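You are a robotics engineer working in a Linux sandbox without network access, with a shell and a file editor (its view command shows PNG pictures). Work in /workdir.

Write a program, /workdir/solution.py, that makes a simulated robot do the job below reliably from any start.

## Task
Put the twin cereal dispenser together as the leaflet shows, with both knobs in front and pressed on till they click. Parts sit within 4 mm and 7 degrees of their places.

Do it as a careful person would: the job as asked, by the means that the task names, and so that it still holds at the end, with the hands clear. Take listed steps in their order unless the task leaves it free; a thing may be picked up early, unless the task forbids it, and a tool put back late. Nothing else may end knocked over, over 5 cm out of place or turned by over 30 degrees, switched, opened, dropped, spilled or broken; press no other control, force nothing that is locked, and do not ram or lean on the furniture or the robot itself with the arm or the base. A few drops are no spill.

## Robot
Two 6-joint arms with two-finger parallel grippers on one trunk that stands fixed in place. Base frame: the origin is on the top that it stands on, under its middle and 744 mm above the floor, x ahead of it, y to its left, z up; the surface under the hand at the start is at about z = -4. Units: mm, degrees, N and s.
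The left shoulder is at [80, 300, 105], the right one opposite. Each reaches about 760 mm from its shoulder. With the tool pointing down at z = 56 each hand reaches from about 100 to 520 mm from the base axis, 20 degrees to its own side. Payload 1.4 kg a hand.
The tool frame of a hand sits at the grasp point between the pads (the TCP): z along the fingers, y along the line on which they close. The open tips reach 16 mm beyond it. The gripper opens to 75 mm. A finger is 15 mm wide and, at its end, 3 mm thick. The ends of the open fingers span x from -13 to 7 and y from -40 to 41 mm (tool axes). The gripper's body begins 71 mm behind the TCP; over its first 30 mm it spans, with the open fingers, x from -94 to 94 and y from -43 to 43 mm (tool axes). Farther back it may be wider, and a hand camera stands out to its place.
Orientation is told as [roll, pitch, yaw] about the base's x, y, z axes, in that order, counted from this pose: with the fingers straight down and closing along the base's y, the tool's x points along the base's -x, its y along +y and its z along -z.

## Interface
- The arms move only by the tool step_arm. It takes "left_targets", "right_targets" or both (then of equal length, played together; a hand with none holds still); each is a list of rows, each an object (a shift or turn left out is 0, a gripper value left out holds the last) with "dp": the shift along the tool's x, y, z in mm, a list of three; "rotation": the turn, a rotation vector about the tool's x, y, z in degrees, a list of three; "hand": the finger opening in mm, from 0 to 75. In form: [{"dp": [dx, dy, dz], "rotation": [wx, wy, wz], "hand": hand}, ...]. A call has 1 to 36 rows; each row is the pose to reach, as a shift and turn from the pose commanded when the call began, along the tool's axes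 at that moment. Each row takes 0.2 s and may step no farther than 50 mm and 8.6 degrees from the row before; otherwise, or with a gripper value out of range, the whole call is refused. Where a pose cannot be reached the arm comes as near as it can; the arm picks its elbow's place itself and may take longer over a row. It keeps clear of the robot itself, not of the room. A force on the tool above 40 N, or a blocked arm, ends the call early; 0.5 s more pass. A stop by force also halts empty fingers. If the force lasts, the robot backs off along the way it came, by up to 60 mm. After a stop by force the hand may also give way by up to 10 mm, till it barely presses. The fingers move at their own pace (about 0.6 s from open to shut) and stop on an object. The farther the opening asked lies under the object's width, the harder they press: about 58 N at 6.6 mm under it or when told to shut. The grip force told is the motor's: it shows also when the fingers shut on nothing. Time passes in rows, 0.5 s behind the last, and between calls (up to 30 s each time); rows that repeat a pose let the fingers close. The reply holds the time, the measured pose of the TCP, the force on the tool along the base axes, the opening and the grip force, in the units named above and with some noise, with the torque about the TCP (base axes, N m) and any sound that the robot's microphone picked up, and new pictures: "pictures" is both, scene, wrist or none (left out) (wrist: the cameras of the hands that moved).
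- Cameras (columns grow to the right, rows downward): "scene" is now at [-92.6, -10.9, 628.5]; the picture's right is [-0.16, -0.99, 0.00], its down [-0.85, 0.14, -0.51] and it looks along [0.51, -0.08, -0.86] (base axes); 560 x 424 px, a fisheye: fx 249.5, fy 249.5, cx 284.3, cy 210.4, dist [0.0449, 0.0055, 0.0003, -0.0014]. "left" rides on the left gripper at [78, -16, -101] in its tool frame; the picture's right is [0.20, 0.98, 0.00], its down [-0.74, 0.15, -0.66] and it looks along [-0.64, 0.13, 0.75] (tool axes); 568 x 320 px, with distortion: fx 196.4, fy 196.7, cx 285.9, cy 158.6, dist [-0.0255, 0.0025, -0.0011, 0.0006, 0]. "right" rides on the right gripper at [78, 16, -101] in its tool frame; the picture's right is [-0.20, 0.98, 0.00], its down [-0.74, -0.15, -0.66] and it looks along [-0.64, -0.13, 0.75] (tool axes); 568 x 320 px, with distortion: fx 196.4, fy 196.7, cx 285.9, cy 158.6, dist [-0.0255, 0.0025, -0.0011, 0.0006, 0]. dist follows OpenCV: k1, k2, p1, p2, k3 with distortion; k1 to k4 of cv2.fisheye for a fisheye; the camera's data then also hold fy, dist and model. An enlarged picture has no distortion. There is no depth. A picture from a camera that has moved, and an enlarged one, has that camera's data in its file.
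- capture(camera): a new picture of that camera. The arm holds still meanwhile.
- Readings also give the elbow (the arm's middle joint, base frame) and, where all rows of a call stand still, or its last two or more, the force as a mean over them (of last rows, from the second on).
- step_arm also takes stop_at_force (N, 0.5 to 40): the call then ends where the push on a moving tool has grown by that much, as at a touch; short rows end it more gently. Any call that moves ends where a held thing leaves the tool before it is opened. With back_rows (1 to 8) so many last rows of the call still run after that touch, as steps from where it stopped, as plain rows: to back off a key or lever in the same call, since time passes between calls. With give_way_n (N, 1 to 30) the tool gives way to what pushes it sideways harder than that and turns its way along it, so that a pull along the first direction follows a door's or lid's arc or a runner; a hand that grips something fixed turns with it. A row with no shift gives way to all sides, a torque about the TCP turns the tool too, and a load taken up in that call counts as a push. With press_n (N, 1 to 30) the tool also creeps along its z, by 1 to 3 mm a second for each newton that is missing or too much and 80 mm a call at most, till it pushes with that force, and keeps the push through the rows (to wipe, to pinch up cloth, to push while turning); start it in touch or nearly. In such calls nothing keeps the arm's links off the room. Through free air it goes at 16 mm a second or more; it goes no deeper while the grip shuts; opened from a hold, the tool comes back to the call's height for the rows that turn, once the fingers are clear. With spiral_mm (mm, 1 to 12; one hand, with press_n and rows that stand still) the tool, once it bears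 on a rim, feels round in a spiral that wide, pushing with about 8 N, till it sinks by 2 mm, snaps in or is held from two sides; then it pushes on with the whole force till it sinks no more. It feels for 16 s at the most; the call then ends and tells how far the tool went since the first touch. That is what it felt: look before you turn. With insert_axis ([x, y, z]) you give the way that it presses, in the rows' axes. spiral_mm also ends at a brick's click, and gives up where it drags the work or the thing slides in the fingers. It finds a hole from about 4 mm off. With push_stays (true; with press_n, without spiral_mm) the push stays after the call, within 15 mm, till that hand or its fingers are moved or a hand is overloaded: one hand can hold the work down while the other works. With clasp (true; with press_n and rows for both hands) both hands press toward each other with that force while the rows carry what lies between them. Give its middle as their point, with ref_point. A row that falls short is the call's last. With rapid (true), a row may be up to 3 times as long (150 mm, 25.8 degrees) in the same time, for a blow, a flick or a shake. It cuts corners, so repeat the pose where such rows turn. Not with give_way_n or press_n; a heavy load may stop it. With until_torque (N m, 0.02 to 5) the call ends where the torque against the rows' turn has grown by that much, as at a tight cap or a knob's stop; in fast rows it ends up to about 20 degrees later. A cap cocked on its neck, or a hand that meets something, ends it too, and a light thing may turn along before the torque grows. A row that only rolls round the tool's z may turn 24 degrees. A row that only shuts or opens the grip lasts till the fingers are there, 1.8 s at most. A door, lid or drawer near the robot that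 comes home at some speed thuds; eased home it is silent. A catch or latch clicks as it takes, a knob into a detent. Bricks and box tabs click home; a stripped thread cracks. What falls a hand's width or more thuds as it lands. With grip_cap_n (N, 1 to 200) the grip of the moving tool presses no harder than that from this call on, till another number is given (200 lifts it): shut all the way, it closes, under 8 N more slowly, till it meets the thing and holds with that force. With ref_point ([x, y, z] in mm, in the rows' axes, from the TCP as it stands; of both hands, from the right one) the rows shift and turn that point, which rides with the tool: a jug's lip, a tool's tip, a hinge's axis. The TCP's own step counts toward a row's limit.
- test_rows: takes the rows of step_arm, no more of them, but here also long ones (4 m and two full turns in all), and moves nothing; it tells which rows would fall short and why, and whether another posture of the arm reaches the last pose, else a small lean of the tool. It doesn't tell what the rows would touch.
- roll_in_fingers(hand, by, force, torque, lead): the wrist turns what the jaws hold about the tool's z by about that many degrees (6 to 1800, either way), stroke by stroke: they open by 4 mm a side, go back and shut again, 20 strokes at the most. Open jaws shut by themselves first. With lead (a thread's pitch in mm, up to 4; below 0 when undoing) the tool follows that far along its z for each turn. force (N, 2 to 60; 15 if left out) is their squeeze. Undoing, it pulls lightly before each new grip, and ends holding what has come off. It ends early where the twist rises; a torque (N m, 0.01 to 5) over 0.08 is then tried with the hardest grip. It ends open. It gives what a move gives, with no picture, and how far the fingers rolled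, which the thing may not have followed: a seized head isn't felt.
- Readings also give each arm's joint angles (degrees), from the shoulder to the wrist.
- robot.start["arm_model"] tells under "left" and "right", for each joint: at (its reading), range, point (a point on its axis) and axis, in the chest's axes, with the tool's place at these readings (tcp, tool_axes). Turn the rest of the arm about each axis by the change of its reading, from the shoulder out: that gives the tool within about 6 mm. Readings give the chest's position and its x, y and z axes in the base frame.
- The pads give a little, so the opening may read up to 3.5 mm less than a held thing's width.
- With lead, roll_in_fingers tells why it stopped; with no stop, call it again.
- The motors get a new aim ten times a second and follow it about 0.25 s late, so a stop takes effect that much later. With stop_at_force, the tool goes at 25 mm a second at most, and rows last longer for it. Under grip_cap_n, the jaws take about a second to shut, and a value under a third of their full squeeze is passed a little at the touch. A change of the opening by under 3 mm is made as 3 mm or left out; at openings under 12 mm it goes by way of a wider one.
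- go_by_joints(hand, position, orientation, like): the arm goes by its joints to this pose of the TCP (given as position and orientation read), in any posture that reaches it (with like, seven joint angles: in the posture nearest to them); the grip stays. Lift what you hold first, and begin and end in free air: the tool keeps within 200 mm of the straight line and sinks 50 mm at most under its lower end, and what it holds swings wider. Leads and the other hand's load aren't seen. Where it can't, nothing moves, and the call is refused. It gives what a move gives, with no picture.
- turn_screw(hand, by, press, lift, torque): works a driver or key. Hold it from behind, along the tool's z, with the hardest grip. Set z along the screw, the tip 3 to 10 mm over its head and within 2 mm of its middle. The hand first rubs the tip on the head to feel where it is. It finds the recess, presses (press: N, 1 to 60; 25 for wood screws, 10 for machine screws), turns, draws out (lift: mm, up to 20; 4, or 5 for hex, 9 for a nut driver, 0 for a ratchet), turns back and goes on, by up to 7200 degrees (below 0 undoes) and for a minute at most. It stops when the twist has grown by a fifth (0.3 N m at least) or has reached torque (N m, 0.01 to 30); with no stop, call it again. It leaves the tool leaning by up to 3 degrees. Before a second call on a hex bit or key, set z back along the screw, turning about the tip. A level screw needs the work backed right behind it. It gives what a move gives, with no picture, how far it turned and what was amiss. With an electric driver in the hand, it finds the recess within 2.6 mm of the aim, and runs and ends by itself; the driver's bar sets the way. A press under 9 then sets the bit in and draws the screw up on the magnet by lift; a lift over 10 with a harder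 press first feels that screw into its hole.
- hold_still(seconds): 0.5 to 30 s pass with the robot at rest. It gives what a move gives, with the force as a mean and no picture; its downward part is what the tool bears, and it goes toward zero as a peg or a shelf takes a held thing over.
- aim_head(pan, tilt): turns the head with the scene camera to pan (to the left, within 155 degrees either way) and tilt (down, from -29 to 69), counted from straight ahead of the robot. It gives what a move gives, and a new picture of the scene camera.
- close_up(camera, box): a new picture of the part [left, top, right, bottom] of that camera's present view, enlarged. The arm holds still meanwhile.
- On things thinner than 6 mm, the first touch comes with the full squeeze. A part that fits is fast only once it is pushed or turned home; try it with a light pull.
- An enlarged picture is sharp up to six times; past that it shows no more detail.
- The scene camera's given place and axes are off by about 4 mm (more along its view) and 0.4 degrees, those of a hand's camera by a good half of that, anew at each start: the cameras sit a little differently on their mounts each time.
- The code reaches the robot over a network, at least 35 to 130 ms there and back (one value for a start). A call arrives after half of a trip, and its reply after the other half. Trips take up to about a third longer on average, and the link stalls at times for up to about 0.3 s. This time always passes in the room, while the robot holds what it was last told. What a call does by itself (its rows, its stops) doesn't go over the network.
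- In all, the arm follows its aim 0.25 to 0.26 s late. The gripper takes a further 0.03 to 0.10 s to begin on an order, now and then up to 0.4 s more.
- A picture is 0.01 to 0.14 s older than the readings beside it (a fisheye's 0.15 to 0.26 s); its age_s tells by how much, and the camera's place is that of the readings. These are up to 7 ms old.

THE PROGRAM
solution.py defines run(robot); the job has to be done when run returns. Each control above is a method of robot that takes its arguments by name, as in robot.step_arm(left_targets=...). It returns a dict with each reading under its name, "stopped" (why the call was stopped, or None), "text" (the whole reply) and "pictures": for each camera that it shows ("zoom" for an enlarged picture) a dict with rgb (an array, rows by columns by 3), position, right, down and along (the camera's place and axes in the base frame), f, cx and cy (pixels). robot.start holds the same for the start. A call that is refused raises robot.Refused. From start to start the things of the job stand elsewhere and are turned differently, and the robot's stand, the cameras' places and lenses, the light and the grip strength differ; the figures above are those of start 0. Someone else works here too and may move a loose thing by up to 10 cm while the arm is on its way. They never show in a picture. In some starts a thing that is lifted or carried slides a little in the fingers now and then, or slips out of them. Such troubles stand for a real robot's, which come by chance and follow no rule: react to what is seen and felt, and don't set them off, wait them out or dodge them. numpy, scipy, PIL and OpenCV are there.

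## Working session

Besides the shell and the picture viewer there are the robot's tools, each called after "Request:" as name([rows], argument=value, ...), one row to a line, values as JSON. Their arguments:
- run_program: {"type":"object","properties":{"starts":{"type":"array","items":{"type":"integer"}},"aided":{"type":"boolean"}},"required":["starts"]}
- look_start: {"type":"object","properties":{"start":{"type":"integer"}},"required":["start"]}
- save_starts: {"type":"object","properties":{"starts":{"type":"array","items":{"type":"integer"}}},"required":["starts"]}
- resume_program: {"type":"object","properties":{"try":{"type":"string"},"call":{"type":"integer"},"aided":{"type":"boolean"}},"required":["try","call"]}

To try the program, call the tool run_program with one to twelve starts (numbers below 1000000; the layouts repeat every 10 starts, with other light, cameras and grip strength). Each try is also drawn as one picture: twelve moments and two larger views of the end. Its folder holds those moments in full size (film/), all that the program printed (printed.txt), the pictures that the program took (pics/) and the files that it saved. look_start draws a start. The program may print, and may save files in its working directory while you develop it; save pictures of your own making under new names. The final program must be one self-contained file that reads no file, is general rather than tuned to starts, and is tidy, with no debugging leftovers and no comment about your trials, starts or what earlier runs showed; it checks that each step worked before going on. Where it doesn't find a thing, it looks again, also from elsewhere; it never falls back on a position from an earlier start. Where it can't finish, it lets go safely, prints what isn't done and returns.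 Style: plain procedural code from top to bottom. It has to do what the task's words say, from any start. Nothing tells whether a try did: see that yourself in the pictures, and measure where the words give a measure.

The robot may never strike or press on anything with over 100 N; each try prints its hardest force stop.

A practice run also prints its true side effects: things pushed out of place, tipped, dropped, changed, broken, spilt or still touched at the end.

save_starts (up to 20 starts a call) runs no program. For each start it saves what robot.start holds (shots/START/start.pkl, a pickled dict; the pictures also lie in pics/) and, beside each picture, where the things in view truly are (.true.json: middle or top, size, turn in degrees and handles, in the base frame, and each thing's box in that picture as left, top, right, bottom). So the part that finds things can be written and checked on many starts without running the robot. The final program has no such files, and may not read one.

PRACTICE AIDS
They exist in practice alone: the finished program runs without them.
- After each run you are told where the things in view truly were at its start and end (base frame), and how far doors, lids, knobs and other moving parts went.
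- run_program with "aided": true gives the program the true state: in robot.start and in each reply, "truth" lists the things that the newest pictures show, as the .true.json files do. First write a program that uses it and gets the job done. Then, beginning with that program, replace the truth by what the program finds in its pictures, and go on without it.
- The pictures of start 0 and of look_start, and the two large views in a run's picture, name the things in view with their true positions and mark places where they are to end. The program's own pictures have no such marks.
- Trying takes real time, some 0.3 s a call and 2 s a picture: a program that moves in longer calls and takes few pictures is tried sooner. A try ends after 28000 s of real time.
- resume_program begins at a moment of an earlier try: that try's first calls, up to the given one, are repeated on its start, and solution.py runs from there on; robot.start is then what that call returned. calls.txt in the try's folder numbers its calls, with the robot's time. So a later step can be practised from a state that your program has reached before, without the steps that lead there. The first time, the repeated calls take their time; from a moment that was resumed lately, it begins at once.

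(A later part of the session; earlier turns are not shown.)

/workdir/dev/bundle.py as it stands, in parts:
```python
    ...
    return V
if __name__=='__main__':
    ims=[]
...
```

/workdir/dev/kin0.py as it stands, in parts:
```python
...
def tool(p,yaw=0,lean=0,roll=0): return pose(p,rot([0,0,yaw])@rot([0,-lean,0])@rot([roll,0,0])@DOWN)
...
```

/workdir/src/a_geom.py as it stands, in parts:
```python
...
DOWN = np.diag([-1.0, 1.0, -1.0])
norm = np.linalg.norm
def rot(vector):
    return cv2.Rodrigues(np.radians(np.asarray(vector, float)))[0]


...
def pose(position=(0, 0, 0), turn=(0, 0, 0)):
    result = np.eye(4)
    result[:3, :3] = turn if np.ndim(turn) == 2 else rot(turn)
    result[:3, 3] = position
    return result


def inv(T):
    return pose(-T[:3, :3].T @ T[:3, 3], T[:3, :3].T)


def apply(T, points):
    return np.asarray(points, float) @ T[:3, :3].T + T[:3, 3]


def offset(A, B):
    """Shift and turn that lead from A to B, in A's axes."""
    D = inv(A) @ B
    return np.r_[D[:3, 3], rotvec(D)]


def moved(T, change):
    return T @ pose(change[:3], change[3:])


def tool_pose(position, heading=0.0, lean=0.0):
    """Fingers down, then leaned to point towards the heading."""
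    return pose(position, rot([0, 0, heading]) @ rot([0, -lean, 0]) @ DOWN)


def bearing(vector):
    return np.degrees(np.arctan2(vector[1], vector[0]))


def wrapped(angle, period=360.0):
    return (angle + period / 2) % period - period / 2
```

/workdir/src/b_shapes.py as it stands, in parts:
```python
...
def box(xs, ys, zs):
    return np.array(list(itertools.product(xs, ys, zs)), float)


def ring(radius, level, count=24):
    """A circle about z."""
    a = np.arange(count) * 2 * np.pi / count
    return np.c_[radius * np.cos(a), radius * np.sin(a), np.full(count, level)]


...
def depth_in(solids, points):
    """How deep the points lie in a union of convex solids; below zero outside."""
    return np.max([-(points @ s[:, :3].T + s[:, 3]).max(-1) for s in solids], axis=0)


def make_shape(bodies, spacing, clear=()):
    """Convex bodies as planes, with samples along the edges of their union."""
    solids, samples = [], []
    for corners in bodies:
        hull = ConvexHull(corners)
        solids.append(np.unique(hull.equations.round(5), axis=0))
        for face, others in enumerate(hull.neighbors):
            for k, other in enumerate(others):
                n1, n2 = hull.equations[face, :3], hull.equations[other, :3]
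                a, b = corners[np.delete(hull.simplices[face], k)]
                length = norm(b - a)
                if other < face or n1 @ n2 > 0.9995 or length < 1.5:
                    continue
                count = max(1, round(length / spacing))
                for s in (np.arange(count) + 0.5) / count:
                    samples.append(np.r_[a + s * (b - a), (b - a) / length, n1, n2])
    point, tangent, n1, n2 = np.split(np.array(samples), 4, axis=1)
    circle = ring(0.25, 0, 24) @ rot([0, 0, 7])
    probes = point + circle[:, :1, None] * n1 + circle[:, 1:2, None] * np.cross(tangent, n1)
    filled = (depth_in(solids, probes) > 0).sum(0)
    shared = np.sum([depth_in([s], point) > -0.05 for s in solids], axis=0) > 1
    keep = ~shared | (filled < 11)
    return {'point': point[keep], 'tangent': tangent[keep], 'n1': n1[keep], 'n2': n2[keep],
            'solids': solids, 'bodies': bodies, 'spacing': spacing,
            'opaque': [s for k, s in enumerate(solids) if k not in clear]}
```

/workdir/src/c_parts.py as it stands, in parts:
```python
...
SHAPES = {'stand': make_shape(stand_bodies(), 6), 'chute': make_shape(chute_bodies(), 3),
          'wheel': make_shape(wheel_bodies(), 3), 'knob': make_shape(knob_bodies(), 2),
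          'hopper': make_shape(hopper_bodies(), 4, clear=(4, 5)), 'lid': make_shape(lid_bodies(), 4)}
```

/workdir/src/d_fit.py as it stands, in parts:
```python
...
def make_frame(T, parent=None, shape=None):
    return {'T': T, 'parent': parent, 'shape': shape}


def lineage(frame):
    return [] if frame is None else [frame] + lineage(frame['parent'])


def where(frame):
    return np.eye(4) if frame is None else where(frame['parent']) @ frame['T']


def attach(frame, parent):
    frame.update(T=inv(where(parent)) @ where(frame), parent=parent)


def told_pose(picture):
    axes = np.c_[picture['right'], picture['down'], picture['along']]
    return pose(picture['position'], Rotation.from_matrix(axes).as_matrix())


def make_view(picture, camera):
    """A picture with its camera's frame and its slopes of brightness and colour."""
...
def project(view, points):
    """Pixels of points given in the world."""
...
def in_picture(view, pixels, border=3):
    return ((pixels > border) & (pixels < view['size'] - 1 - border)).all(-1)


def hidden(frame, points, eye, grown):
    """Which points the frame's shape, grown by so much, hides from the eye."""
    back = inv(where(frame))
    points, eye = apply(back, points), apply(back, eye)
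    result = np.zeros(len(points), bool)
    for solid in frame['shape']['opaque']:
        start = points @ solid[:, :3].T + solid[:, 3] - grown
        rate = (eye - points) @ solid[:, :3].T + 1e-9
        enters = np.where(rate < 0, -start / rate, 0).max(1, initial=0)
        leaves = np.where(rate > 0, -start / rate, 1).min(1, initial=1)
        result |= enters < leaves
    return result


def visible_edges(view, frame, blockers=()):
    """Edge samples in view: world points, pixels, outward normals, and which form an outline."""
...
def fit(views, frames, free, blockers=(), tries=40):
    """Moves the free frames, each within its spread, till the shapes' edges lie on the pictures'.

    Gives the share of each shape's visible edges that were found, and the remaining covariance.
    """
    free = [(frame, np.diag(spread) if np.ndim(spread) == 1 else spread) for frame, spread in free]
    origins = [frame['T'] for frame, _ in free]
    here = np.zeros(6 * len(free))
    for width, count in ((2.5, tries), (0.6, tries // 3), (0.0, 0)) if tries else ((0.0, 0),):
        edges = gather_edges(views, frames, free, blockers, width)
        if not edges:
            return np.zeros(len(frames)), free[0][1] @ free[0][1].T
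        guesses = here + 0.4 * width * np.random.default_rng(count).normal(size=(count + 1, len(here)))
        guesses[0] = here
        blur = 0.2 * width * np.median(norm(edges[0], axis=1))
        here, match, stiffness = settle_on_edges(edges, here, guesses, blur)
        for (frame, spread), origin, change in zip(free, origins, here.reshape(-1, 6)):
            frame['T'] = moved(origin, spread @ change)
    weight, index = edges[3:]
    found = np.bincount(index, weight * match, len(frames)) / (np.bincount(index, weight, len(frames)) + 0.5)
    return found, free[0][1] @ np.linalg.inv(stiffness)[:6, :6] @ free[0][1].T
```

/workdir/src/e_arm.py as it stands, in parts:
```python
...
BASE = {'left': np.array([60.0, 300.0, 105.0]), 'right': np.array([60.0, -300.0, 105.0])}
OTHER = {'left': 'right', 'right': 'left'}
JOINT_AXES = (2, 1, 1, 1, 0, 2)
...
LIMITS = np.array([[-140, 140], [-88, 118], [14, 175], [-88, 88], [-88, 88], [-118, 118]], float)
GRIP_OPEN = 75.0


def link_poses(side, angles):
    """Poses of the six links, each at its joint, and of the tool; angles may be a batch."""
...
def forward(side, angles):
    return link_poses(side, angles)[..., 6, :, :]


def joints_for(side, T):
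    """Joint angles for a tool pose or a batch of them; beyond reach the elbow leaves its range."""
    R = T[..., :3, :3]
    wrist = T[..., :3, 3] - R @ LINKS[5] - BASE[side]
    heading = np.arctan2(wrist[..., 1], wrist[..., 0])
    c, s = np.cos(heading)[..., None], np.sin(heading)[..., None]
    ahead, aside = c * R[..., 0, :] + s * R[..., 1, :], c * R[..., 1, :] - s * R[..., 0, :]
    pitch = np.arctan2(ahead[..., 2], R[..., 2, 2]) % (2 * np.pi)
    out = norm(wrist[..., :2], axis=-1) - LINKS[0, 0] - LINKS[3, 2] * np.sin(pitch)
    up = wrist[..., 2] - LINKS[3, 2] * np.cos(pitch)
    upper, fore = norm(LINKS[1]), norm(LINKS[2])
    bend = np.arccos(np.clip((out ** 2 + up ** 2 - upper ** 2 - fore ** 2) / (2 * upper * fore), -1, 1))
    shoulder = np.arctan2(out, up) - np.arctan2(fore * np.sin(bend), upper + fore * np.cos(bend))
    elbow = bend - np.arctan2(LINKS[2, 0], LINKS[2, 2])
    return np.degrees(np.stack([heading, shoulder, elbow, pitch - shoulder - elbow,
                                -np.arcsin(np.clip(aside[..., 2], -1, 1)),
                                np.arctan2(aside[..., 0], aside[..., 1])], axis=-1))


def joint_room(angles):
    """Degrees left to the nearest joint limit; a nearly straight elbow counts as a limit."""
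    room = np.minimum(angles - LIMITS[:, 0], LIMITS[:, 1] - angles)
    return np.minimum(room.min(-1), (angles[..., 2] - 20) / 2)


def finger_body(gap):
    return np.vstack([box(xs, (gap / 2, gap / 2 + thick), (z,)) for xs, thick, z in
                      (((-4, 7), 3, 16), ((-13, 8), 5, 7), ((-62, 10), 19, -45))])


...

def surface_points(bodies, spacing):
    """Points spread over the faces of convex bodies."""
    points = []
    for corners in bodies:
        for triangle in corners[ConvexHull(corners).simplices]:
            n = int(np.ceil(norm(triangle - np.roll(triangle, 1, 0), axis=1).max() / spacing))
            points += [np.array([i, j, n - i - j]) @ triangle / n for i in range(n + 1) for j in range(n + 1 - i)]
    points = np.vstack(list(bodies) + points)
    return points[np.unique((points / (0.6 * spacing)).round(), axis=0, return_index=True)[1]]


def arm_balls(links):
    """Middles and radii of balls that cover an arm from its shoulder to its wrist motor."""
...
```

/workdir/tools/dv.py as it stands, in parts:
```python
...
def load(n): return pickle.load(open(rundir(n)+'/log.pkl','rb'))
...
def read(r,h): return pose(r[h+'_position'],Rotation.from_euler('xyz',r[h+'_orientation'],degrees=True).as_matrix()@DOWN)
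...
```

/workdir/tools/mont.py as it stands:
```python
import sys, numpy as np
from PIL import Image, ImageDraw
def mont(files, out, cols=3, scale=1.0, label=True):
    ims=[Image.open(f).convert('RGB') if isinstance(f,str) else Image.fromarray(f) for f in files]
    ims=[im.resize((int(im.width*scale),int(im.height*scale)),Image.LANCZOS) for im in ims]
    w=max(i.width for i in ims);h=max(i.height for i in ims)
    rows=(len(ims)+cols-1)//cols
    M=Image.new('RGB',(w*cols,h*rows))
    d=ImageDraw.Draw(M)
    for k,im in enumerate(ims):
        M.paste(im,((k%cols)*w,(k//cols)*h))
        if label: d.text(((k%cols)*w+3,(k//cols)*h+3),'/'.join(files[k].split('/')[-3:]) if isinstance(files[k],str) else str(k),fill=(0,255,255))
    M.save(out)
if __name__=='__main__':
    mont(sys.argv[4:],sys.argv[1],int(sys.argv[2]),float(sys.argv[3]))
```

View /workdir/v/a.png

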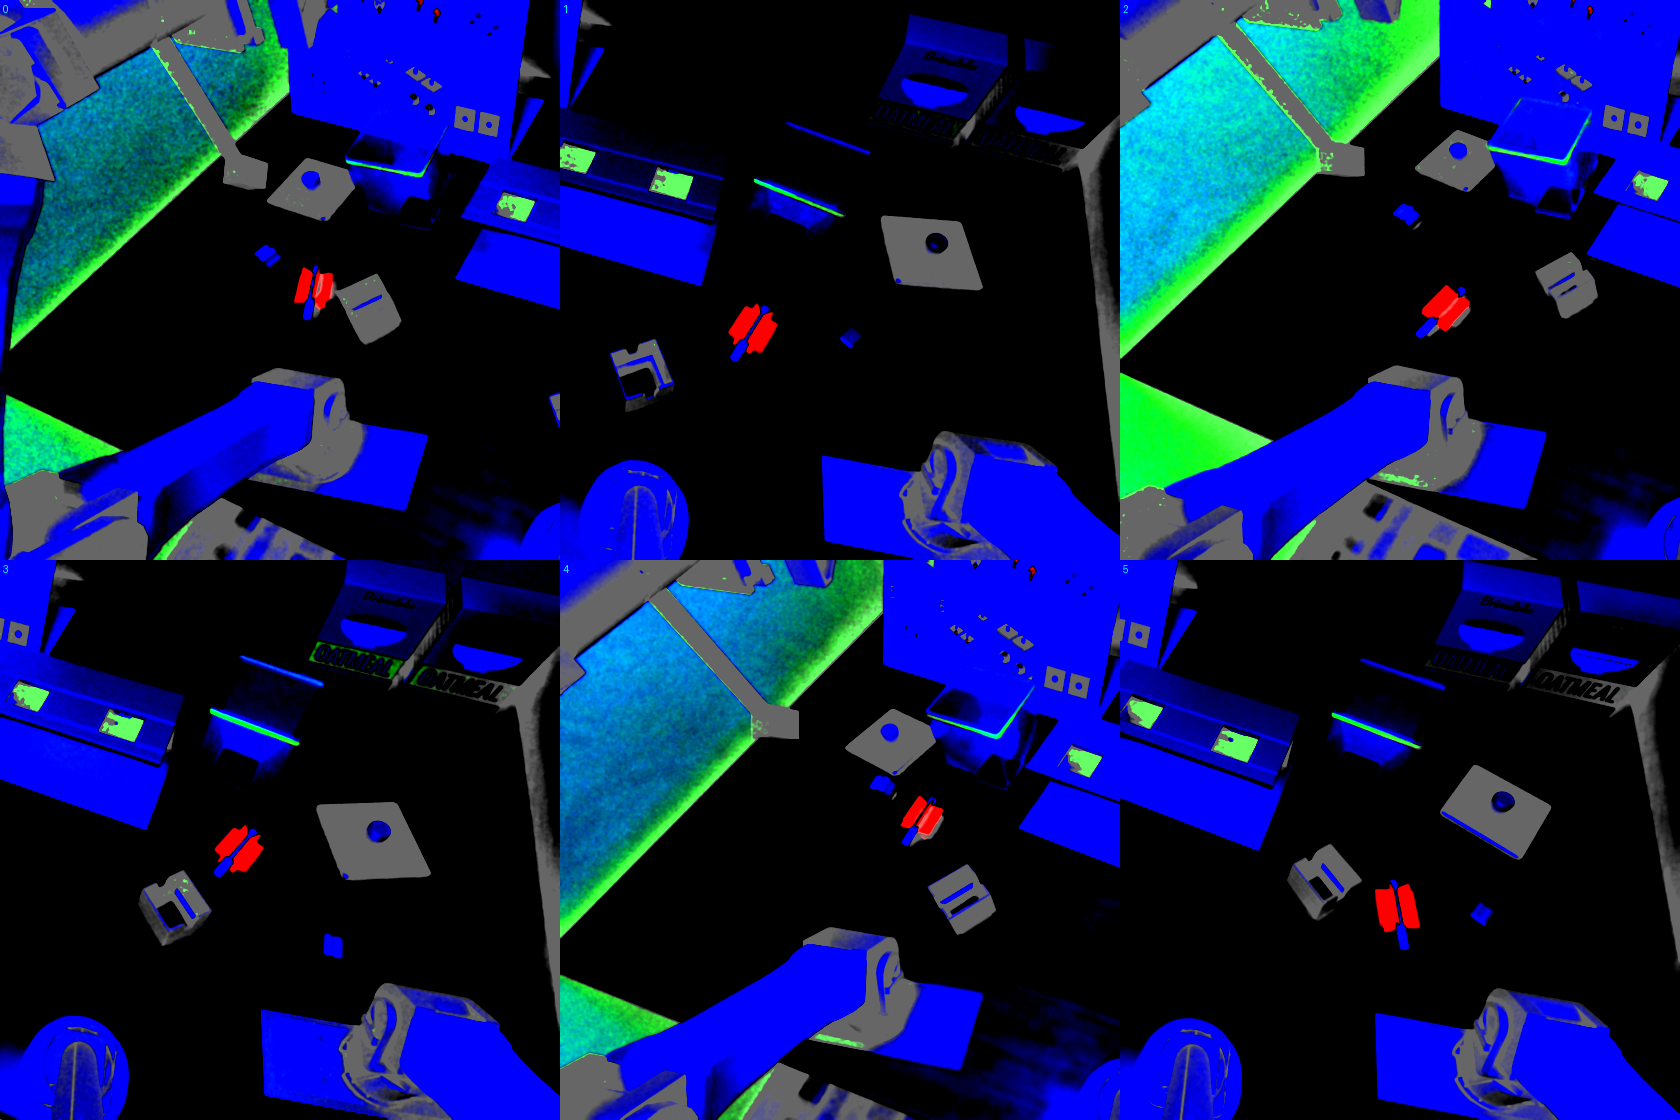

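```bash
cd /workdir && python3 - <<'EOF'
import re
s=open('src/e_arm.py').read()
i=s.index('def finger_body')
s=s[:i]+'''def true_pose(side, errors, angles):
    """The tool's pose for motor angles, given errors of base, joint zeros, joint flex and tool."""
    links = link_poses(side, angles)
    origins = links[..., :3, 3]
    levers = MASSES @ origins - MASSES.sum(1)[:, None] * origins[..., :6, :]
    moments = np.cross(levers, joint_axes(links))[..., 2] / [1, 1000, 600, 150, 80, 30]
    return pose(errors[:3]) @ moved(forward(side, angles + errors[3:9] + errors[9:15] * moments), errors[15:])


def finger_shape(sign):
    levels = [box(xs, ys, (z,)) for xs, ys, z in (
        ((-6.1, 5.4), (0, 2.8), 14.5), ((-26.8, 6.8), (0, 6.45), -12.6), ((-53, 6.8), (2.1, 18.7), -42),
        ((-94, 8), (3, 29), -60), ((-94, 8), (3, 29), -73))]
    bodies = [np.vstack(part) * [1, sign, 1] for part in (levels[:2], levels[1:3], levels[2:])]
    return dict(make_shape(bodies, 2), grown=1.0)


def palm_shape(side):
    camera = box((-11, 11), (-13, 13), (-11, 11)) @ rot([0, 40, 0]) + [88, -18 if side == 'left' else 18, -108]
    bodies = [np.vstack([camera, [-15, 0, -120]]), box((-95, 10), (-49, 49), (-96, -72)),
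              box((-95, -74), (-17, 17), (-121, -96)), np.vstack([ring(32, -96, 8), ring(32, -205, 8)]) - [44, 0, 0]]
    return dict(make_shape(bodies, 6, clear=(0,)), grown=3.0)


def link_shapes():
    bodies = [[np.vstack([ring(52, -105, 8), ring(52, 40, 8)])], [box((-33, 33), (-42, 42), (-30, 298))],
              [box((-90, 33), (-40, 40), (-33, 33)), box((-90, -30), (-35, 35), (0, 275))],
              [box((-32, 32), (-35, 35), (-30, 60)), box((-110, -20), (-33, 33), (40, 110))]]
    return [dict(make_shape(link, 10), grown=5.0) for link in bodies]
'''
s=s.replace("GRIP_OPEN = 75.0\n","MASSES = np.triu(np.ones((6, 7))) * [0, 0, 1.2, 1.0, 0, 0.5, 0.5]\n")
s=s.replace('''def joints_for(''','''def joint_axes(links):
    return np.stack([links[..., k, :3, axis] for k, axis in enumerate(JOINT_AXES)], axis=-2)


def joints_for(''')
open('src/e_arm.py','w').write(s)
s=open('src/b_shapes.py').read()
s=s.replace('''def make_shape(''','''def surface_points(bodies, spacing):
    """Points spread over the faces of convex bodies."""
    points = []
    for corners in bodies:
        for triangle in corners[ConvexHull(corners).simplices]:
            n = int(np.ceil(1.5 * norm(triangle - np.roll(triangle, 1, 0), axis=1).max() / spacing))
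            points += [np.array([i, j, n - i - j]) @ triangle / n for i in range(n + 1) for j in range(n + 1 - i)]
    points = np.vstack(list(bodies) + points)
    return points[np.unique((points / spacing).round(), axis=0, return_index=True)[1]]


def make_shape(''')
s=s.replace("""            'solids': solids, 'bodies': bodies, 'spacing': spacing,
            'opaque': [s for k, s in enumerate(solids) if k not in clear]}""","""            'solids': solids, 'bodies': bodies, 'spacing': spacing, 'corners': np.vstack(bodies),
            'surface': surface_points(bodies, 4 + 2 * spacing),
            'opaque': [k for k in range(len(bodies)) if k not in clear]}""")
open('src/b_shapes.py','w').write(s)
s=open('src/d_fit.py').read()
s=s.replace("""    for solid in frame['shape']['opaque']:
""","""    for solid in (frame['shape']['solids'][k] for k in frame['shape']['opaque']):
""")
s=s.replace("""            return np.zeros(len(frames)), free[0][1] @ free[0][1].T
""","""            return np.zeros(len(frames)), [spread @ spread.T for _, spread in free]
""")
s=s.replace("""    return found, free[0][1] @ np.linalg.inv(stiffness)[:6, :6] @ free[0][1].T
""","""    left = np.linalg.inv(stiffness).reshape(len(free), 6, len(free), 6)
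    return found, [spread @ left[k, :, k] @ spread.T for k, (_, spread) in enumerate(free)]
""").replace("and the remaining covariance.","and each free frame's covariance.")
open('src/d_fit.py','w').write(s.rstrip()+'\n')
EOF
cat >> src/c_parts.py <<'EOF'
REST_HEIGHT = {'wheel': 20.5, 'knob': 16.7}
TURNS_ALIKE = {'stand': 1, 'chute': 2, 'wheel': 1, 'knob': 1, 'hopper': 4, 'lid': 4}
EOF
cat > src/f_robot.py <<'EOF'

# ---------------------------------------------------------------- readings and pictures

ERROR_SPREAD = np.r_[3, 3, 4, [2.0] * 6, [1.0] * 6, 1.5, 1.5, 1.5, 0.3, 0.3, 0.3]
ERROR_DRIFT = np.r_[0.7, 0.7, 0.7, [0.25] * 6, [0.0] * 6, 0.3, 0.3, 0.3, 0.05, 0.05, 0.05]
SEEN = 0.3


class Setback(Exception):
    """A step did not work out."""


def make_arm(side):
    hand = make_frame(np.eye(4), None, palm_shape(side))
    return {'side': side, 'hand': hand, 'fingers': [make_frame(np.eye(4), hand, finger_shape(s)) for s in (1, -1)],
            'links': [make_frame(np.eye(4), None, shape) for shape in link_shapes()],
            'errors': np.zeros(len(ERROR_SPREAD)), 'doubt': np.diag(ERROR_SPREAD ** 2), 'looked_at': np.zeros(6),
            'sag': np.zeros(6), 'adrift': True, 'load': None}


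def make_job(robot):
    mast = make_frame(np.eye(4), None, make_shape([box((-100, 45), (-45, 45), (0, 560))], 12))
    job = {'robot': robot, 'arms': {side: make_arm(side) for side in BASE}, 'things': [], 'fixtures': [mast],
           'cameras': {}, 'dice': np.random.default_rng(1)}
    take_readings(job, robot.start)
    for name, picture in robot.start['pictures'].items():
        camera = make_frame(told_pose(picture))
        if name in BASE:
            attach(camera, job['arms'][name]['hand'])
        job['cameras'][name] = make_view(picture, camera)
    for arm in job['arms'].values():
        arm['command'] = arm['angles']
    return job


def place_arm(arm):
    arm['hand']['T'] = true_pose(arm['side'], arm['errors'], arm['angles'])
    arm['posture'] = joints_for(arm['side'], arm['hand']['T'])
    for finger, sign in zip(arm['fingers'], (1, -1)):
        finger['T'] = pose([0, sign * arm['gap'] / 2, 0])
    for link, T in zip(arm['links'], link_poses(arm['side'], arm['posture'])):
        link['T'] = T


def take_readings(job, reply):
    for side, arm in job['arms'].items():
        if side + '_position' in reply:
            turn = Rotation.from_euler('xyz', reply[side + '_orientation'], degrees=True).as_matrix() @ DOWN
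            arm.update(angles=joints_for(side, pose(reply[side + '_position'], turn)),
                       gap=reply[side + '_finger_gap'], force=np.array(reply[side + '_wrist_force']))
            place_arm(arm)


def call(job, control, **arguments):
    reply = getattr(job['robot'], control)(**arguments)
    take_readings(job, reply)
    return reply


def limbs(arm):
    return arm['links'] + [arm['hand']] + arm['fingers']


def everything(job):
    return job['things'] + [frame for arm in job['arms'].values() for frame in limbs(arm)]


def extent(frame, margin):
    """Corners of a box round a frame's shape, in the world."""
    corners = frame['shape']['corners']
    return apply(where(frame), box(*zip(corners.min(0) - margin, corners.max(0) + margin)))


def take_view(job, name, points=None):
    """A new picture of a camera, enlarged round the points where these are given and in view."""
    wide = job['cameras'][name]
    if points is not None:
        pixels = np.clip(project(wide, points), 0, wide['size'])
        if np.ptp(pixels, axis=0).min() > 12 and np.ptp(pixels, axis=0).max() < 280:
            reply = call(job, 'close_up', camera=name, box=np.r_[pixels.min(0), pixels.max(0)].tolist())
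            return make_view(reply['pictures']['zoom'], wide['camera'])
    return make_view(call(job, 'capture', camera=name)['pictures'][name], wide['camera'])


def hand_spread(arm):
    """How far the hand may be from where the arm's errors, as known so far, put it."""
    way = min(1.0, 0.03 + norm(arm['angles'] - arm['looked_at']) / 25)
    arm.update(doubt=arm['doubt'] + way * np.diag(ERROR_DRIFT ** 2), looked_at=arm['angles'])
    nudged = [true_pose(arm['side'], errors, arm['angles']) for errors in arm['errors'] + 0.01 * np.eye(len(ERROR_SPREAD))]
    arm['rates'] = np.array([offset(arm['hand']['T'], T) * 100 for T in nudged]).T
    return np.linalg.cholesky(arm['rates'] @ arm['doubt'] @ arm['rates'].T)


def learn_errors(arm, covariance):
    """A Kalman step that takes the hand's pose as seen over into the arm's errors."""
    expected = arm['rates'] @ arm['doubt'] @ arm['rates'].T
    gain = arm['doubt'] @ arm['rates'].T @ np.linalg.inv(expected)
    for _ in range(3):
        arm['errors'] += gain @ offset(true_pose(arm['side'], arm['errors'], arm['angles']), arm['hand']['T'])
    arm['doubt'] -= gain @ (expected - covariance) @ gain.T


def measure(job, views, subjects, tries=90):
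    """Fits the subjects, each (thing, spread), and the hands that took the views.

    Tells whether the first subject was seen; if it was not, nothing is changed.
    """
    arms = [arm for arm in job['arms'].values() if any(view['camera']['parent'] is arm['hand'] for view in views)]
    free = [(arm['hand'], hand_spread(arm)) for arm in arms] + subjects
    before = [frame['T'] for frame, _ in free]
    things = [subjects[0][0]] + [thing for thing in job['things'] if thing is not subjects[0][0]]
    found, covariances = fit(views, things, free, everything(job), tries)
    if found[0] < SEEN:
        for (frame, _), T in zip(free, before):
            frame['T'] = T
        return False
    for arm, covariance in zip(arms, covariances):
        learn_errors(arm, covariance)
        place_arm(arm)
    return True
EOF
cat > src/g_find.py <<'EOF'

# ---------------------------------------------------------------- finding things

TABLE_X, TABLE_Y = (40, 660), (-500, 740)
ON_TABLE = np.array([1.0, 1.0, 0.0, 0.0, 0.0, 1.0])


def table_grid(step):
    return box(np.arange(*TABLE_X, step), np.arange(*TABLE_Y, step), (0,))


def cells_of(view, points):
    """Row and column of the pixel that each point falls on, or of the nearest border pixel."""
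    pixels = np.clip(project(view, points) + 0.5, 0, view['size'] - 1).astype(int)
    return pixels[..., 1], pixels[..., 0]


def uncovered(view, frames):
    """Mask of the picture without its border and without what the frames' shapes cover."""
    mask = np.zeros(view['size'][::-1], np.uint8)
    mask[2:-2, 2:-2] = 1
    for frame in frames:
        for k in frame['shape']['opaque']:
            corners = apply(where(frame), frame['shape']['bodies'][k])
            if apply(inv(where(view['camera'])), corners)[:, 2].min() > 20:
                cv2.fillConvexPoly(mask, cv2.convexHull(project(view, corners).astype(np.int32)), 0)
    return cv2.erode(mask, np.ones((5, 5))) > 0


def has_colour_of(view, kind):
    """Mask of the pixels whose colour, compared with the table's, may be that of this kind."""
    spots = table_grid(20)
    table = np.median(view['smooth'][cells_of(view, spots[in_picture(view, project(view, spots))])], axis=0)
    red, green, _ = ((view['smooth'] + 4) / (table + 4)).transpose(2, 0, 1)
    if kind == 'wheel':
        return (green < 0.6 * red) & (red > 0.2)
    return green < 0.45 if kind in ('chute', 'lid') else green > 0.3


def edge_maps(view, reach):
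    """For 16 directions: how much more of an edge there is near each pixel than in other directions."""
    gx, gy = view['slopes']
    maps = []
    for angle in np.arange(16) * np.pi / 16:
        c, s = np.cos(angle), np.sin(angle)
        power = np.clip(norm(gx * c + gy * s, axis=2) - 2.5 * norm(gx * s - gy * c, axis=2), 0, None)
        near = cv2.dilate(power ** 2 / (power ** 2 + 0.012 ** 2), np.ones((2 * reach + 1,) * 2))
        maps.append(cv2.GaussianBlur(near, (0, 0), 0.5 * reach))
    return np.array(maps) - np.mean(maps, axis=0)


def likely_poses(job, view, kind, rest):
    """Tries a kind's outline, in one way of resting, all over the table; gives scores and poses."""
    probe = make_frame(rest, None, SHAPES[kind])
    surface = apply(rest, probe['shape']['surface'])
    step = max(3.0, norm(surface[:, :2], axis=1).max() / 11)
    free = uncovered(view, everything(job))
    coloured = free & has_colour_of(view, kind)
    spots = table_grid(step)
    spots = spots[in_picture(view, project(view, spots + surface.mean(0)))]
    maps = free * edge_maps(view, max(1, round(0.6 * step * view['f'] / norm(spots.mean(0) - where(view['camera'])[:3, 3]))))
    cells = cells_of(view, spots[:, None] + surface[::len(surface) // 40])
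    spots = spots[(coloured[cells].mean(1) > 0.45) & (maps.max(0)[cells].mean(1) > 0.2)]
    patch = np.unique(spots // (20 * step), axis=0, return_inverse=True)[1].ravel()
    results = []
    for group in (spots[patch == k] for k in np.unique(patch)):
        for heading in np.arange(0, 360 / TURNS_ALIKE[kind], 15 if kind == 'knob' else 7.5):
            probe['T'] = pose(group.mean(0), [0, 0, heading]) @ rest
            points, _, normals, _ = visible_edges(view, probe)
            if len(points) >= 30:
                few = np.linspace(0, len(points) - 1, 100).astype(int)
                bins = np.round(bearing(normals[few].T) * 16 / 180).astype(int) % 16
                scores = maps[(bins, *cells_of(view, points[few] + (group - group.mean(0))[:, None]))].mean(1)
                results.append((scores.max(), pose(group[scores.argmax()], [0, 0, heading]) @ rest))
    return sorted(results, key=lambda result: -result[0])


def best_fit(job, views, thing, poses, spread):
    """Leaves the thing where a fit from one of the poses finds most of its edges; gives that share."""
    results = []
    for thing['T'] in poses:
        results.append((fit(views, [thing], [(thing, spread)], everything(job))[0][0], thing['T']))
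    share, thing['T'] = max(results, key=lambda result: result[0])
    return share


def search(job, views, name, kind, count):
    """Adds things of a kind that the views show, each checked in an enlarged picture."""
    reach = np.ptp(SHAPES[kind]['corners'], axis=0)[:2].max()
    candidates = []
    for view in views:
        tried = []
        for score, T in likely_poses(job, view, kind, pose([0, 0, REST_HEIGHT.get(kind, 0)])):
            if len(tried) < 5 and all(norm(T[:3, 3] - other[:3, 3]) > reach / 3 for other in tried):
                tried.append(T)
                thing = dict(make_frame(T, None, SHAPES[kind]), kind=kind)
                share = best_fit(job, [view], thing, [T], [2 + reach / 50, 2 + reach / 50, 0, 0, 0, 4])
                candidates.append((score + share, thing))
    for merit, thing in sorted(candidates, key=lambda candidate: -candidate[0])[:8]:
        taken = any(norm(where(other)[:2, 3] - thing['T'][:2, 3]) < reach / 2 + 15 for other in job['things'])
        if taken or sum(other['kind'] == kind for other in job['things']) >= count:
            continue
        view = take_view(job, name, extent(thing, 12))
        turned = [moved(thing['T'], [0, 0, 0, 0, 0, turn]) for turn in range(0, 360 // TURNS_ALIKE[kind], 30 if kind == 'knob' else 90)]
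        if best_fit(job, [view], thing, turned, [3, 3, 0, 0, 0, 6]) > 0.35:
            job['things'].append(dict(thing, view=view))


def survey(job):
    strips = [box((110, 560), (y - 230, y + 230), (0, 110)) for y in (-240, 110, 470)]
    return [take_view(job, 'scene', strip) for strip in strips]
EOF
cat > dev/t_find.py <<'EOF'
exec(open('/workdir/tools/dv.py').read())
import types
def truthpose(t):
    n=t['name'].split()[-1];return n,pose(t['centre'][:2]+[REST_HEIGHT.get(n,0)],[0,0,t['yaw']+90])@pose([9.4 if n=='wheel' else 0,0,0])
for s in (0,26,7):
    L=load((6,s));job=make_job(types.SimpleNamespace(start=L[0][2]));V=[]
    TR=[truthpose(t) for t in L[0][2]['truth'][:11]]
    for n,k,r,c in L:
        if n=='aim_head': take_readings(job,r);cam=make_frame(pose([0,0,4])@told_pose(r['pictures']['scene']));wide=make_view(r['pictures']['scene'],cam)
        if n=='close_up' and c['tag']=='survey': V.append(make_view(r['pictures']['zoom'],cam))
    for kind in ('stand','hopper','lid','chute','wheel','knob'):
        t0=time.time();out=[];reach = np.ptp(SHAPES[kind]['corners'], axis=0)[:2].max()
        for view in V if kind!='stand' else [wide]:
            tried=[]
            for score,T in likely_poses(job,view,kind,pose([0,0,REST_HEIGHT.get(kind,0)])):
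                if len(tried)<5 and all(norm(T[:3,3]-o[:3,3])>reach/3 for o in tried):
                    tried.append(T);th=dict(make_frame(T,None,SHAPES[kind]),kind=kind)
                    sh=best_fit(job,[view],th,[T],[2+reach/50,2+reach/50,0,0,0,4])
                    e=min((offset(G,th['T']) for n,G in TR if n==kind),key=lambda e:norm(e[:3]))
                    out.append((score+sh,score,sh,norm(e[:3]),wrapped(e[5],360/TURNS_ALIKE[kind]),th))
        out.sort(key=lambda o:-o[0]);job['things']+=[o[-1] for o in out if o[3]<12][:2]
        print(s,kind,'%.1fs'%(time.time()-t0),' | '.join('%.2f %.2f d%.0f a%.0f'%o[1:5] for o in out[:4]))
EOF
python3 dev/t_find.py
```

```text
0 stand 2.7s 0.41 0.55 d4 a0 | 0.26 0.26 d568 a170 | 0.26 0.21 d315 a-2 | 0.26 0.20 d425 a170
0 hopper 2.8s 0.48 0.44 d2 a0 | 0.40 0.44 d4 a-0 | 0.24 0.27 d230 a11 | 0.28 0.22 d331 a6
0 lid 1.2s 0.53 0.56 d2 a-1 | 0.49 0.51 d3 a-0 | 0.20 0.20 d292 a-32 | 0.21 0.19 d269 a-36
0 chute 2.3s 0.55 0.50 d3 a89 | 0.50 0.42 d3 a0 | 0.27 0.28 d533 a5 | 0.27 0.28 d505 a6
0 wheel 1.0s 0.43 0.56 d2 a0 | 0.33 0.55 d1 a-0 | 0.04 0.10 d32 a-105 | -0.02 0.10 d27 a-112
0 knob 9.9s 0.46 0.52 d432 a-70 | 0.45 0.40 d485 a98 | 0.45 0.36 d5 a176 | 0.40 0.39 d334 a164
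26 stand 2.7s 0.39 0.52 d12 a-0 | 0.26 0.22 d202 a-7 | 0.28 0.20 d277 a-98 | 0.28 0.18 d248 a-178
26 hopper 3.0s 0.52 0.32 d9 a1 | 0.35 0.37 d8 a-1 | 0.28 0.27 d237 a-8 | 0.27 0.27 d216 a9
26 lid 1.2s 0.57 0.47 d9 a0 | 0.43 0.45 d5 a-0 | 0.22 0.20 d281 a-20 | 0.21 0.16 d330 a-26
26 chute 2.9s 0.58 0.52 d6 a1 | 0.55 0.48 d6 a-1 | 0.28 0.17 d17 a1 | 0.28 0.16 d569 a5
26 wheel 1.1s 0.46 0.50 d5 a-0 | 0.36 0.55 d6 a0 | 0.06 0.13 d38 a-89 | 0.03 0.13 d39 a-103
26 knob 12.4s 0.45 0.42 d361 a86 | 0.42 0.44 d8 a179 | 0.38 0.42 d362 a-179 | 0.44 0.33 d360 a87
7 stand 2.8s 0.39 0.50 d13 a-0 | 0.32 0.27 d323 a175 | 0.32 0.21 d264 a-179 | 0.29 0.20 d426 a172
7 hopper 3.0s 0.51 0.33 d9 a-0 | 0.40 0.33 d12 a0 | 0.30 0.26 d233 a16 | 0.31 0.23 d153 a16
7 lid 1.2s 0.57 0.61 d7 a0 | 0.48 0.53 d16 a0 | 0.25 0.21 d298 a-15 | 0.21 0.23 d327 a-22
7 chute 2.9s 0.57 0.49 d10 a-1 | 0.52 0.52 d6 a0 | 0.28 0.17 d256 a48 | 0.26 0.16 d324 a14
7 wheel 1.1s 0.45 0.53 d5 a0 | 0.38 0.52 d12 a0 | 0.09 0.11 d33 a-93 | 0.08 0.11 d34 a-82
7 knob 11.6s 0.48 0.56 d15 a-178 | 0.44 0.48 d6 a-178 | 0.43 0.46 d392 a168 | 0.49 0.31 d280 a112
```

```bash
cd /workdir && python3 - <<'EOF'
s=open('src/g_find.py').read()
a=s.index('def has_colour_of');b=s.index('def edge_maps')
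s=s[:a]+'''def has_colour_of(view, kind):
    """Mask of the pixels whose colour, compared with the table's, may be that of this kind."""
    spots = box(range(140, 500, 15), range(-380, 620, 15), (0,))
    table = np.median(view['smooth'][cells_of(view, spots[in_picture(view, project(view, spots))])], axis=0)
    red, green, blue = ((view['smooth'] + 4) / (table + 4)).transpose(2, 0, 1)
    if kind == 'table':
        return (red > 0.5) & (abs(green / red - 0.95) < 0.17) & (blue < 1.3 * red)
    if kind == 'wheel':
        return (green < 0.6 * red) & (red > 0.2)
    return green < 0.5 if kind in ('chute', 'lid') else green > 0.3


'''+s[b:]
s=s.replace("""    spots = spots[in_picture(view, project(view, spots + surface.mean(0)))]
""","""    for fixture in job['fixtures']:
        spots = spots[depth_in(fixture['shape']['solids'], apply(inv(where(fixture)), spots + [0, 0, 10])) < 0]
    spots = spots[in_picture(view, project(view, spots + surface.mean(0)))]
    if len(spots) < 20:
        return []
""")
s=s.replace("""    patch = np.unique""","""    beside = cells_of(view, spots[:, None] + ring(11 * step + 14, 8, 16))
    spots = spots[(free & has_colour_of(view, 'table'))[beside].sum(1) > (0.7 if kind == 'knob' else 0.3) * free[beside].sum(1)]
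    patch = np.unique""")
a=s.index('def survey')
s=s[:a]+'''def survey(job):
    """Enlarged pictures of the table's right, middle and left from the head."""
    return [take_view(job, 'scene', box((110, 560), (y - 210, y + 210), (0, 100))) for y in (-240, 110, 470)]
'''
open('src/g_find.py','w').write(s)
EOF
cat > src/h_plan.py <<'EOF'

# ---------------------------------------------------------------- planning

FAR = 40.0
JOINT_MARGIN = 6.0
SEATS = {'chute': ('stand', [(x, y, 94.5) for x, y in HOLES]), 'wheel': ('chute', [(0, 0, 45.25)]),
         'knob': ('wheel', [(-47, 0, 0)]), 'hopper': ('chute', [(0, 0, 52)]), 'lid': ('hopper', [(0, 0, 143)])}
SEAT_DEPTH = {'chute': 18.5, 'wheel': 37.0, 'knob': 16.5, 'hopper': 10.0, 'lid': 7.0}
GRIP_WIDTH = {'chute': 58.0, 'wheel': 25.0, 'knob': 38.4, 'hopper': 3.5, 'lid': 25.6}
USUAL_LEAN = {'chute': 25, 'wheel': 25, 'knob': 45, 'hopper': 45, 'lid': 45}


def transformed(poses, points):
    return points @ poses[..., :3, :3].swapaxes(-1, -2) + poses[..., None, :3, 3]


def distance_to(shape, poses, points):
    """Least distance, up to FAR, of each set of points from a shape at one pose or at one pose each."""
    local = transformed(np.linalg.inv(poses), points)
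    near = ((local > shape['corners'].min(0) - FAR) & (local < shape['corners'].max(0) + FAR)).all(-1)
    distance = np.full(near.shape, FAR)
    distance[near] = -depth_in(shape['solids'], local[near])
    return distance.min(-1)


def clearance(job, arm, postures, gap, spared=None):
    """For each posture, how near the arm, its hand and its load come to anything else."""
    links = link_poses(arm['side'], np.atleast_2d(postures))
    parts = [arm['hand']['shape']['surface']]
    parts += [finger['shape']['surface'] + [0, sign * gap / 2, 0] for finger, sign in zip(arm['fingers'], (1, -1))]
    if arm['load'] is not None and arm['load'] is not spared:
        parts.append(apply(arm['load']['T'], arm['load']['shape']['surface']))
    hand = transformed(links[:, 6], np.vstack(parts))
    points = np.concatenate([hand] + [transformed(links[:, k], arm['links'][k]['shape']['surface']) for k in (2, 3)], 1)
    distances = [points[..., 2].min(1)] + [distance_to(arm['links'][k]['shape'], links[:, k], hand) - 8 for k in (0, 1)]
    low, high = points.min(1) - FAR, points.max(1) + FAR
    for frame in job['things'] + job['fixtures'] + limbs(job['arms'][OTHER[arm['side']]]):
        corners = extent(frame, 0)
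        near = ((corners.max(0) > low) & (corners.min(0) < high)).all(1)
        if near.any() and frame is not spared and frame is not arm['load']:
            distances[0][near] = np.minimum(distances[0][near], distance_to(frame['shape'], where(frame), points[near]))
    return np.min(distances, axis=0)


def steps(start, goal, size):
    return np.linspace(start, goal, 2 + int(norm(goal - start) / size))[1:]


def find_route(job, arm, goal):
    """Postures that lead to the goal and keep well clear of things, but for the very ends."""
    ends = np.array([arm['posture'], goal])
    at_ends = clearance(job, arm, ends, arm['gap'])

    def is_free(a, b):
        postures = steps(a, b, 4)
        needed = np.minimum(25, (at_ends - 3 + 0.8 * norm(postures[:, None] - ends, axis=2)).min(1))
        return all((clearance(job, arm, postures[k::3], arm['gap']) > needed[k::3]).all() for k in range(min(3, len(postures))))

    if is_free(*ends):
        return [goal]
    trees = [[[end]] for end in ends]
    for attempt in range(500):
        grown, other = trees[attempt % 2], trees[1 - attempt % 2]
        branch = grown[job['dice'].integers(len(grown))]
        via = branch[-1] + job['dice'].uniform(0, 0.6) * (ends.mean(0) - branch[-1])
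        via = via + job['dice'].uniform(0.2, 1) * job['dice'].normal([0, -15, -8, 0, 0, 0], [15, 15, 15, 20, 15, 15])
        if joint_room(via) > JOINT_MARGIN and abs(via[4]) < 70 and is_free(branch[-1], via):
            grown.append(branch + [via])
            for partner in sorted(other, key=lambda path: len(path) + norm(path[-1] - via) / 50)[:3]:
                if is_free(via, partner[-1]):
                    route = grown[-1] + partner[::-1]
                    return (route[::-1] if attempt % 2 else route)[1:]
    raise Setback(f"there is no free way for the {arm['side']} arm")


def is_assembled(job, thing):
    return any(frame is job['things'][0] for frame in lineage(thing))


def free_seats(job, kind):
    """Seats that wait for a part of this kind, as frames on the part that takes it."""
    holder_kind, spots = SEATS[kind]
    seats = [make_frame(pose(spot), holder) for holder in job['things'] for spot in spots
             if holder['kind'] == holder_kind and is_assembled(job, holder)]
    fitted = [where(thing)[:3, 3] for thing in job['things'] if thing['kind'] == kind and is_assembled(job, thing)]
    return [seat for seat in seats if all(norm(where(seat)[:3, 3] - spot) > 40 for spot in fitted)]


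def off_seat(kind, seat, distance):
    """The part's pose so far before its seat: in front of it for a knob on its shaft, else above."""
    return where(seat) @ pose([-distance, 0, 0] if kind == 'knob' and seat['parent'] else [0, 0, distance])


def grasps(kind):
    """Tool poses on a part, in the part's axes, each with its lean."""
    for lean in np.arange(-15, 58, 2.5):
        slope = np.tan(np.radians(lean))
        tips = {'chute': [(12 * slope, 0, 36)], 'wheel': [(11 * slope, 0, 8.5)], 'knob': [(6 * min(slope, 1), 0, -6)],
                'hopper': [(14 * slope, y, 130) for y in (-53.3, 53.3)], 'lid': [(7 * slope, 0, 20)]}[kind]
        for tip, heading in itertools.product(tips, (-30, 0, 30) if kind == 'lid' else (0,)):
            yield pose(turn=[0, 0, heading]) @ tool_pose(tip, 0, lean) @ pose([0, 0, -15]), lean


def backed_off(tool, distance):
    """A tool pose drawn back, upwards and along the fingers."""
    way = np.array([0, 0, 1.5]) - tool[:3, 2]
    return pose(distance * way / norm(way)) @ tool


def plan_transfer(job, thing, seats, arms):
    """The arm, grasp and seat that leave most room at both ends of a part's way, or None."""
    kind, options = thing['kind'], []
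    tools, leans = map(np.array, zip(*grasps(kind)))
    for arm, seat, turn in itertools.product(arms, seats, range(0, 360, 360 // TURNS_ALIKE[kind])):
        taking = where(thing) @ pose(turn=[0, 0, turn]) @ tools
        poses = [taking, where(seat) @ tools, np.array([backed_off(tool, 55) for tool in taking]),
                 off_seat(kind, seat, SEAT_DEPTH[kind] + 12) @ tools]
        postures = joints_for(arm['side'], np.stack(poses, axis=1))
        room = np.minimum(joint_room(postures), 78 - abs(postures[..., 4])).min(1)
        for k in np.flatnonzero(room > JOINT_MARGIN - 1):
            merit = min(room[k], 14) - 0.15 * abs(leans[k] - USUAL_LEAN[kind]) - 0.02 * abs(postures[k, :2, 4:]).sum()
            options.append({'merit': merit, 'arm': arm, 'seat': seat, 'turn': turn, 'grasp': tools[k],
                            'postures': postures[k], 'thing': thing})
    best = None
    for option in sorted(options, key=lambda option: -option['merit']):
        if best and option['merit'] <= best['merit']:
            break
        free = clearance(job, option['arm'], option['postures'], GRIP_WIDTH[kind] + 16, thing)
        free = min(free[[0, 2]].min(), free[[1, 3]].min() + (6 if option['seat']['parent'] else 0))
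        option['merit'] -= max(0, 14 - free)
        if free > 4 and (best is None or option['merit'] > best['merit']):
            best = dict(option, free=free)
    return best
EOF
cat > dev/t_plan.py <<'EOF'
exec(open('/workdir/tools/dv.py').read())
import types
def truthpose(t):
    n=t['name'].split()[-1];return n,pose(t['centre'][:2]+[REST_HEIGHT.get(n,0)],[0,0,t['yaw']+90])@pose([9.4 if n=='wheel' else 0,0,0])
def layout(s):
    T=[]
    for d in (s,s+10):
      for f in glob.glob(f'shots/{d}/pics/*.true.json'):
        for t in json.load(open(f))['things']:
            if not any(u['name']==t['name'] and norm(np.subtract(u['centre'],t['centre']))<60 for u in T): T.append(t)
    return sorted([truthpose(t) for t in T if t['name'].split()[-1] in SHAPES],key=lambda a:a[0]!='stand')
if __name__=='__main__':
  for s in range(10):
    job=make_job(types.SimpleNamespace(start=pickle.load(open(f'shots/{s}/start.pkl','rb'))))
    job['things']=[dict(make_frame(T,None,SHAPES[n]),kind=n) for n,T in layout(s)]
    for h,a in job['arms'].items(): a['angles']=joints_for(h,tool_pose([280,BASE[h][1],440],0,85));place_arm(a)
    out=[];t0=time.time()
    print(s,len(job['things']),[[int(norm(where(se)[:2,3]-BASE[h][:2])) for h in BASE] for se in free_seats(job,'chute')],apply(inv(job['things'][0]['T']),BASE['right']).round())
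    for kind in SEATS:
        for th in [t for t in job['things'] if t['kind']==kind]:
            seats=free_seats(job,kind);se=min(seats,key=lambda e:norm(where(e)[:3,3]-th['T'][:3,3]))
            p=plan_transfer(job,th,[se],job['arms'].values())
            out.append(kind+' '+('NONE(%d,%d,%d)'%(*th['T'][:2,3],bearing(th['T'][:,0])) if p is None else '%s l%.0f r%.0f f%.0f'%(p['arm']['side'][0],np.degrees(np.arccos(-p['grasp'][2,2])),joint_room(p['postures']).min(),p['free'])))
            th.update(T=se['T'],parent=se['parent'])
    print('  ',' | '.join(out),'%.1fs'%(time.time()-t0))
EOF
python3 dev/t_find.py | grep knob; python3 dev/t_plan.py
```

```text
0 knob 7.9s 0.42 0.40 d420 a-71 | 0.45 0.36 d5 a176 | 0.42 0.36 d5 a177 | 0.40 0.27 d194 a112
26 knob 7.2s 0.42 0.44 d8 a179 | 0.37 0.37 d9 a-176 | 0.43 0.26 d325 a3 | 0.35 0.28 d262 a84
7 knob 6.3s 0.48 0.56 d15 a-178 | 0.44 0.48 d6 a-178 | 0.36 0.38 d255 a99 | 0.36 0.33 d246 a98
0 11 [[360, 545], [417, 435]] [-258.00 -421.00  105.00]
   chute l l25 r22 f17 | chute l l28 r19 f15 | wheel l l25 r16 f7 | wheel l l30 r15 f7 | knob l l45 r37 f7 | knob l l45 r30 f7 | hopper l l45 r22 f32 | hopper l l58 r14 f28 | lid l l48 r17 f16 | lid r l52 r13 f14 0.3s
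1 11 [[326, 551], [404, 454]] [-337.00 -378.00  105.00]
   chute NONE(172,202,-14) | chute l l25 r14 f22 | wheel l l18 r6 f4 | wheel l l32 r14 f7 | knob l l18 r20 f10 | knob r l45 r29 f7 | hopper l l45 r18 f32 | hopper r l50 r14 f32 | lid l l45 r14 f17 | lid r l52 r13 f14 0.3s
2 11 [[365, 533], [431, 428]] [-283.00 -393.00  105.00]
   chute l l25 r24 f22 | chute r l25 r9 f4 | wheel l l25 r15 f7 | wheel r l38 r13 f7 | knob l l45 r32 f7 | knob NONE(114,-204,-4) | hopper l l45 r21 f32 | hopper r l55 r17 f32 | lid l l48 r18 f16 | lid r l52 r14 f14 0.3s
3 11 [[378, 569], [439, 468]] [-331.00 -404.00  105.00]
   chute l l20 r17 f16 | chute NONE(185,-42,-2) | wheel NONE(214,378,28) | wheel r l40 r15 f7 | knob l l45 r17 f7 | knob r l45 r19 f7 | hopper l l45 r21 f32 | hopper r l55 r16 f32 | lid l l48 r17 f16 | lid r l52 r8 f14 0.3s
4 11 [[423, 543], [496, 455]] [-372.00 -339.00  105.00]
   chute l l23 r15 f15 | chute r l28 r15 f21 | wheel l l30 r17 f7 | wheel r l35 r16 f7 | knob l l45 r38 f7 | knob NONE(203,-323,8) | hopper l l45 r17 f32 | hopper r l50 r17 f32 | lid l l50 r16 f16 | lid r l52 r14 f14 0.2s
5 11 [[347, 556], [437, 478]] [-419.00 -310.00  105.00]
   chute NONE(170,224,-18) | chute r l30 r15 f21 | wheel NONE(212,334,2) | wheel r l38 r16 f7 | knob l l45 r25 f7 | knob r l20 r15 f7 | hopper l l45 r14 f32 | hopper r l52 r17 f32 | lid l l48 r18 f16 | lid r l52 r8 f14 0.3s
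6 11 [[397, 554], [444, 443]] [-260.00 -430.00  105.00]
   chute l l25 r24 f22 | chute l l25 r15 f22 | wheel l l25 r15 f7 | wheel l l32 r18 f7 | knob l l45 r49 f7 | knob NONE(173,-264,-8) | hopper l l45 r22 f32 | hopper r l58 r13 f32 | lid l l48 r14 f16 | lid r l52 r11 f14 0.3s
7 11 [[373, 538], [423, 423]] [-225.00 -428.00  105.00]
   chute NONE(201,240,-42) | chute r l38 r15 f21 | wheel l l25 r16 f7 | wheel NONE(220,-214,6) | knob l l45 r32 f7 | knob r l35 r14 f5 | hopper l l45 r22 f32 | hopper l l50 r14 f8 | lid l l48 r16 f16 | lid r l52 r13 f14 0.3s
8 11 [[379, 515], [443, 406]] [-257.00 -386.00  105.00]
   chute l l32 r34 f14 | chute l l30 r15 f5 | wheel NONE(234,332,-4) | wheel NONE(146,-116,-25) | knob l l45 r43 f7 | knob r l10 r6 f9 | hopper l l45 r21 f32 | hopper r l55 r14 f32 | lid l l48 r18 f16 | lid NONE(286,-360,-42) 0.3s
9 11 [[322, 637], [372, 535]] [-364.00 -464.00  105.00]
   chute NONE(161,310,6) | chute l l30 r19 f14 | wheel l l20 r12 f7 | wheel l l28 r15 f7 | knob l l45 r20 f7 | knob r l48 r10 f7 | hopper l l45 r21 f32 | hopper l l50 r15 f13 | lid l l48 r16 f16 | lid l l48 r18 f16 0.3s
```

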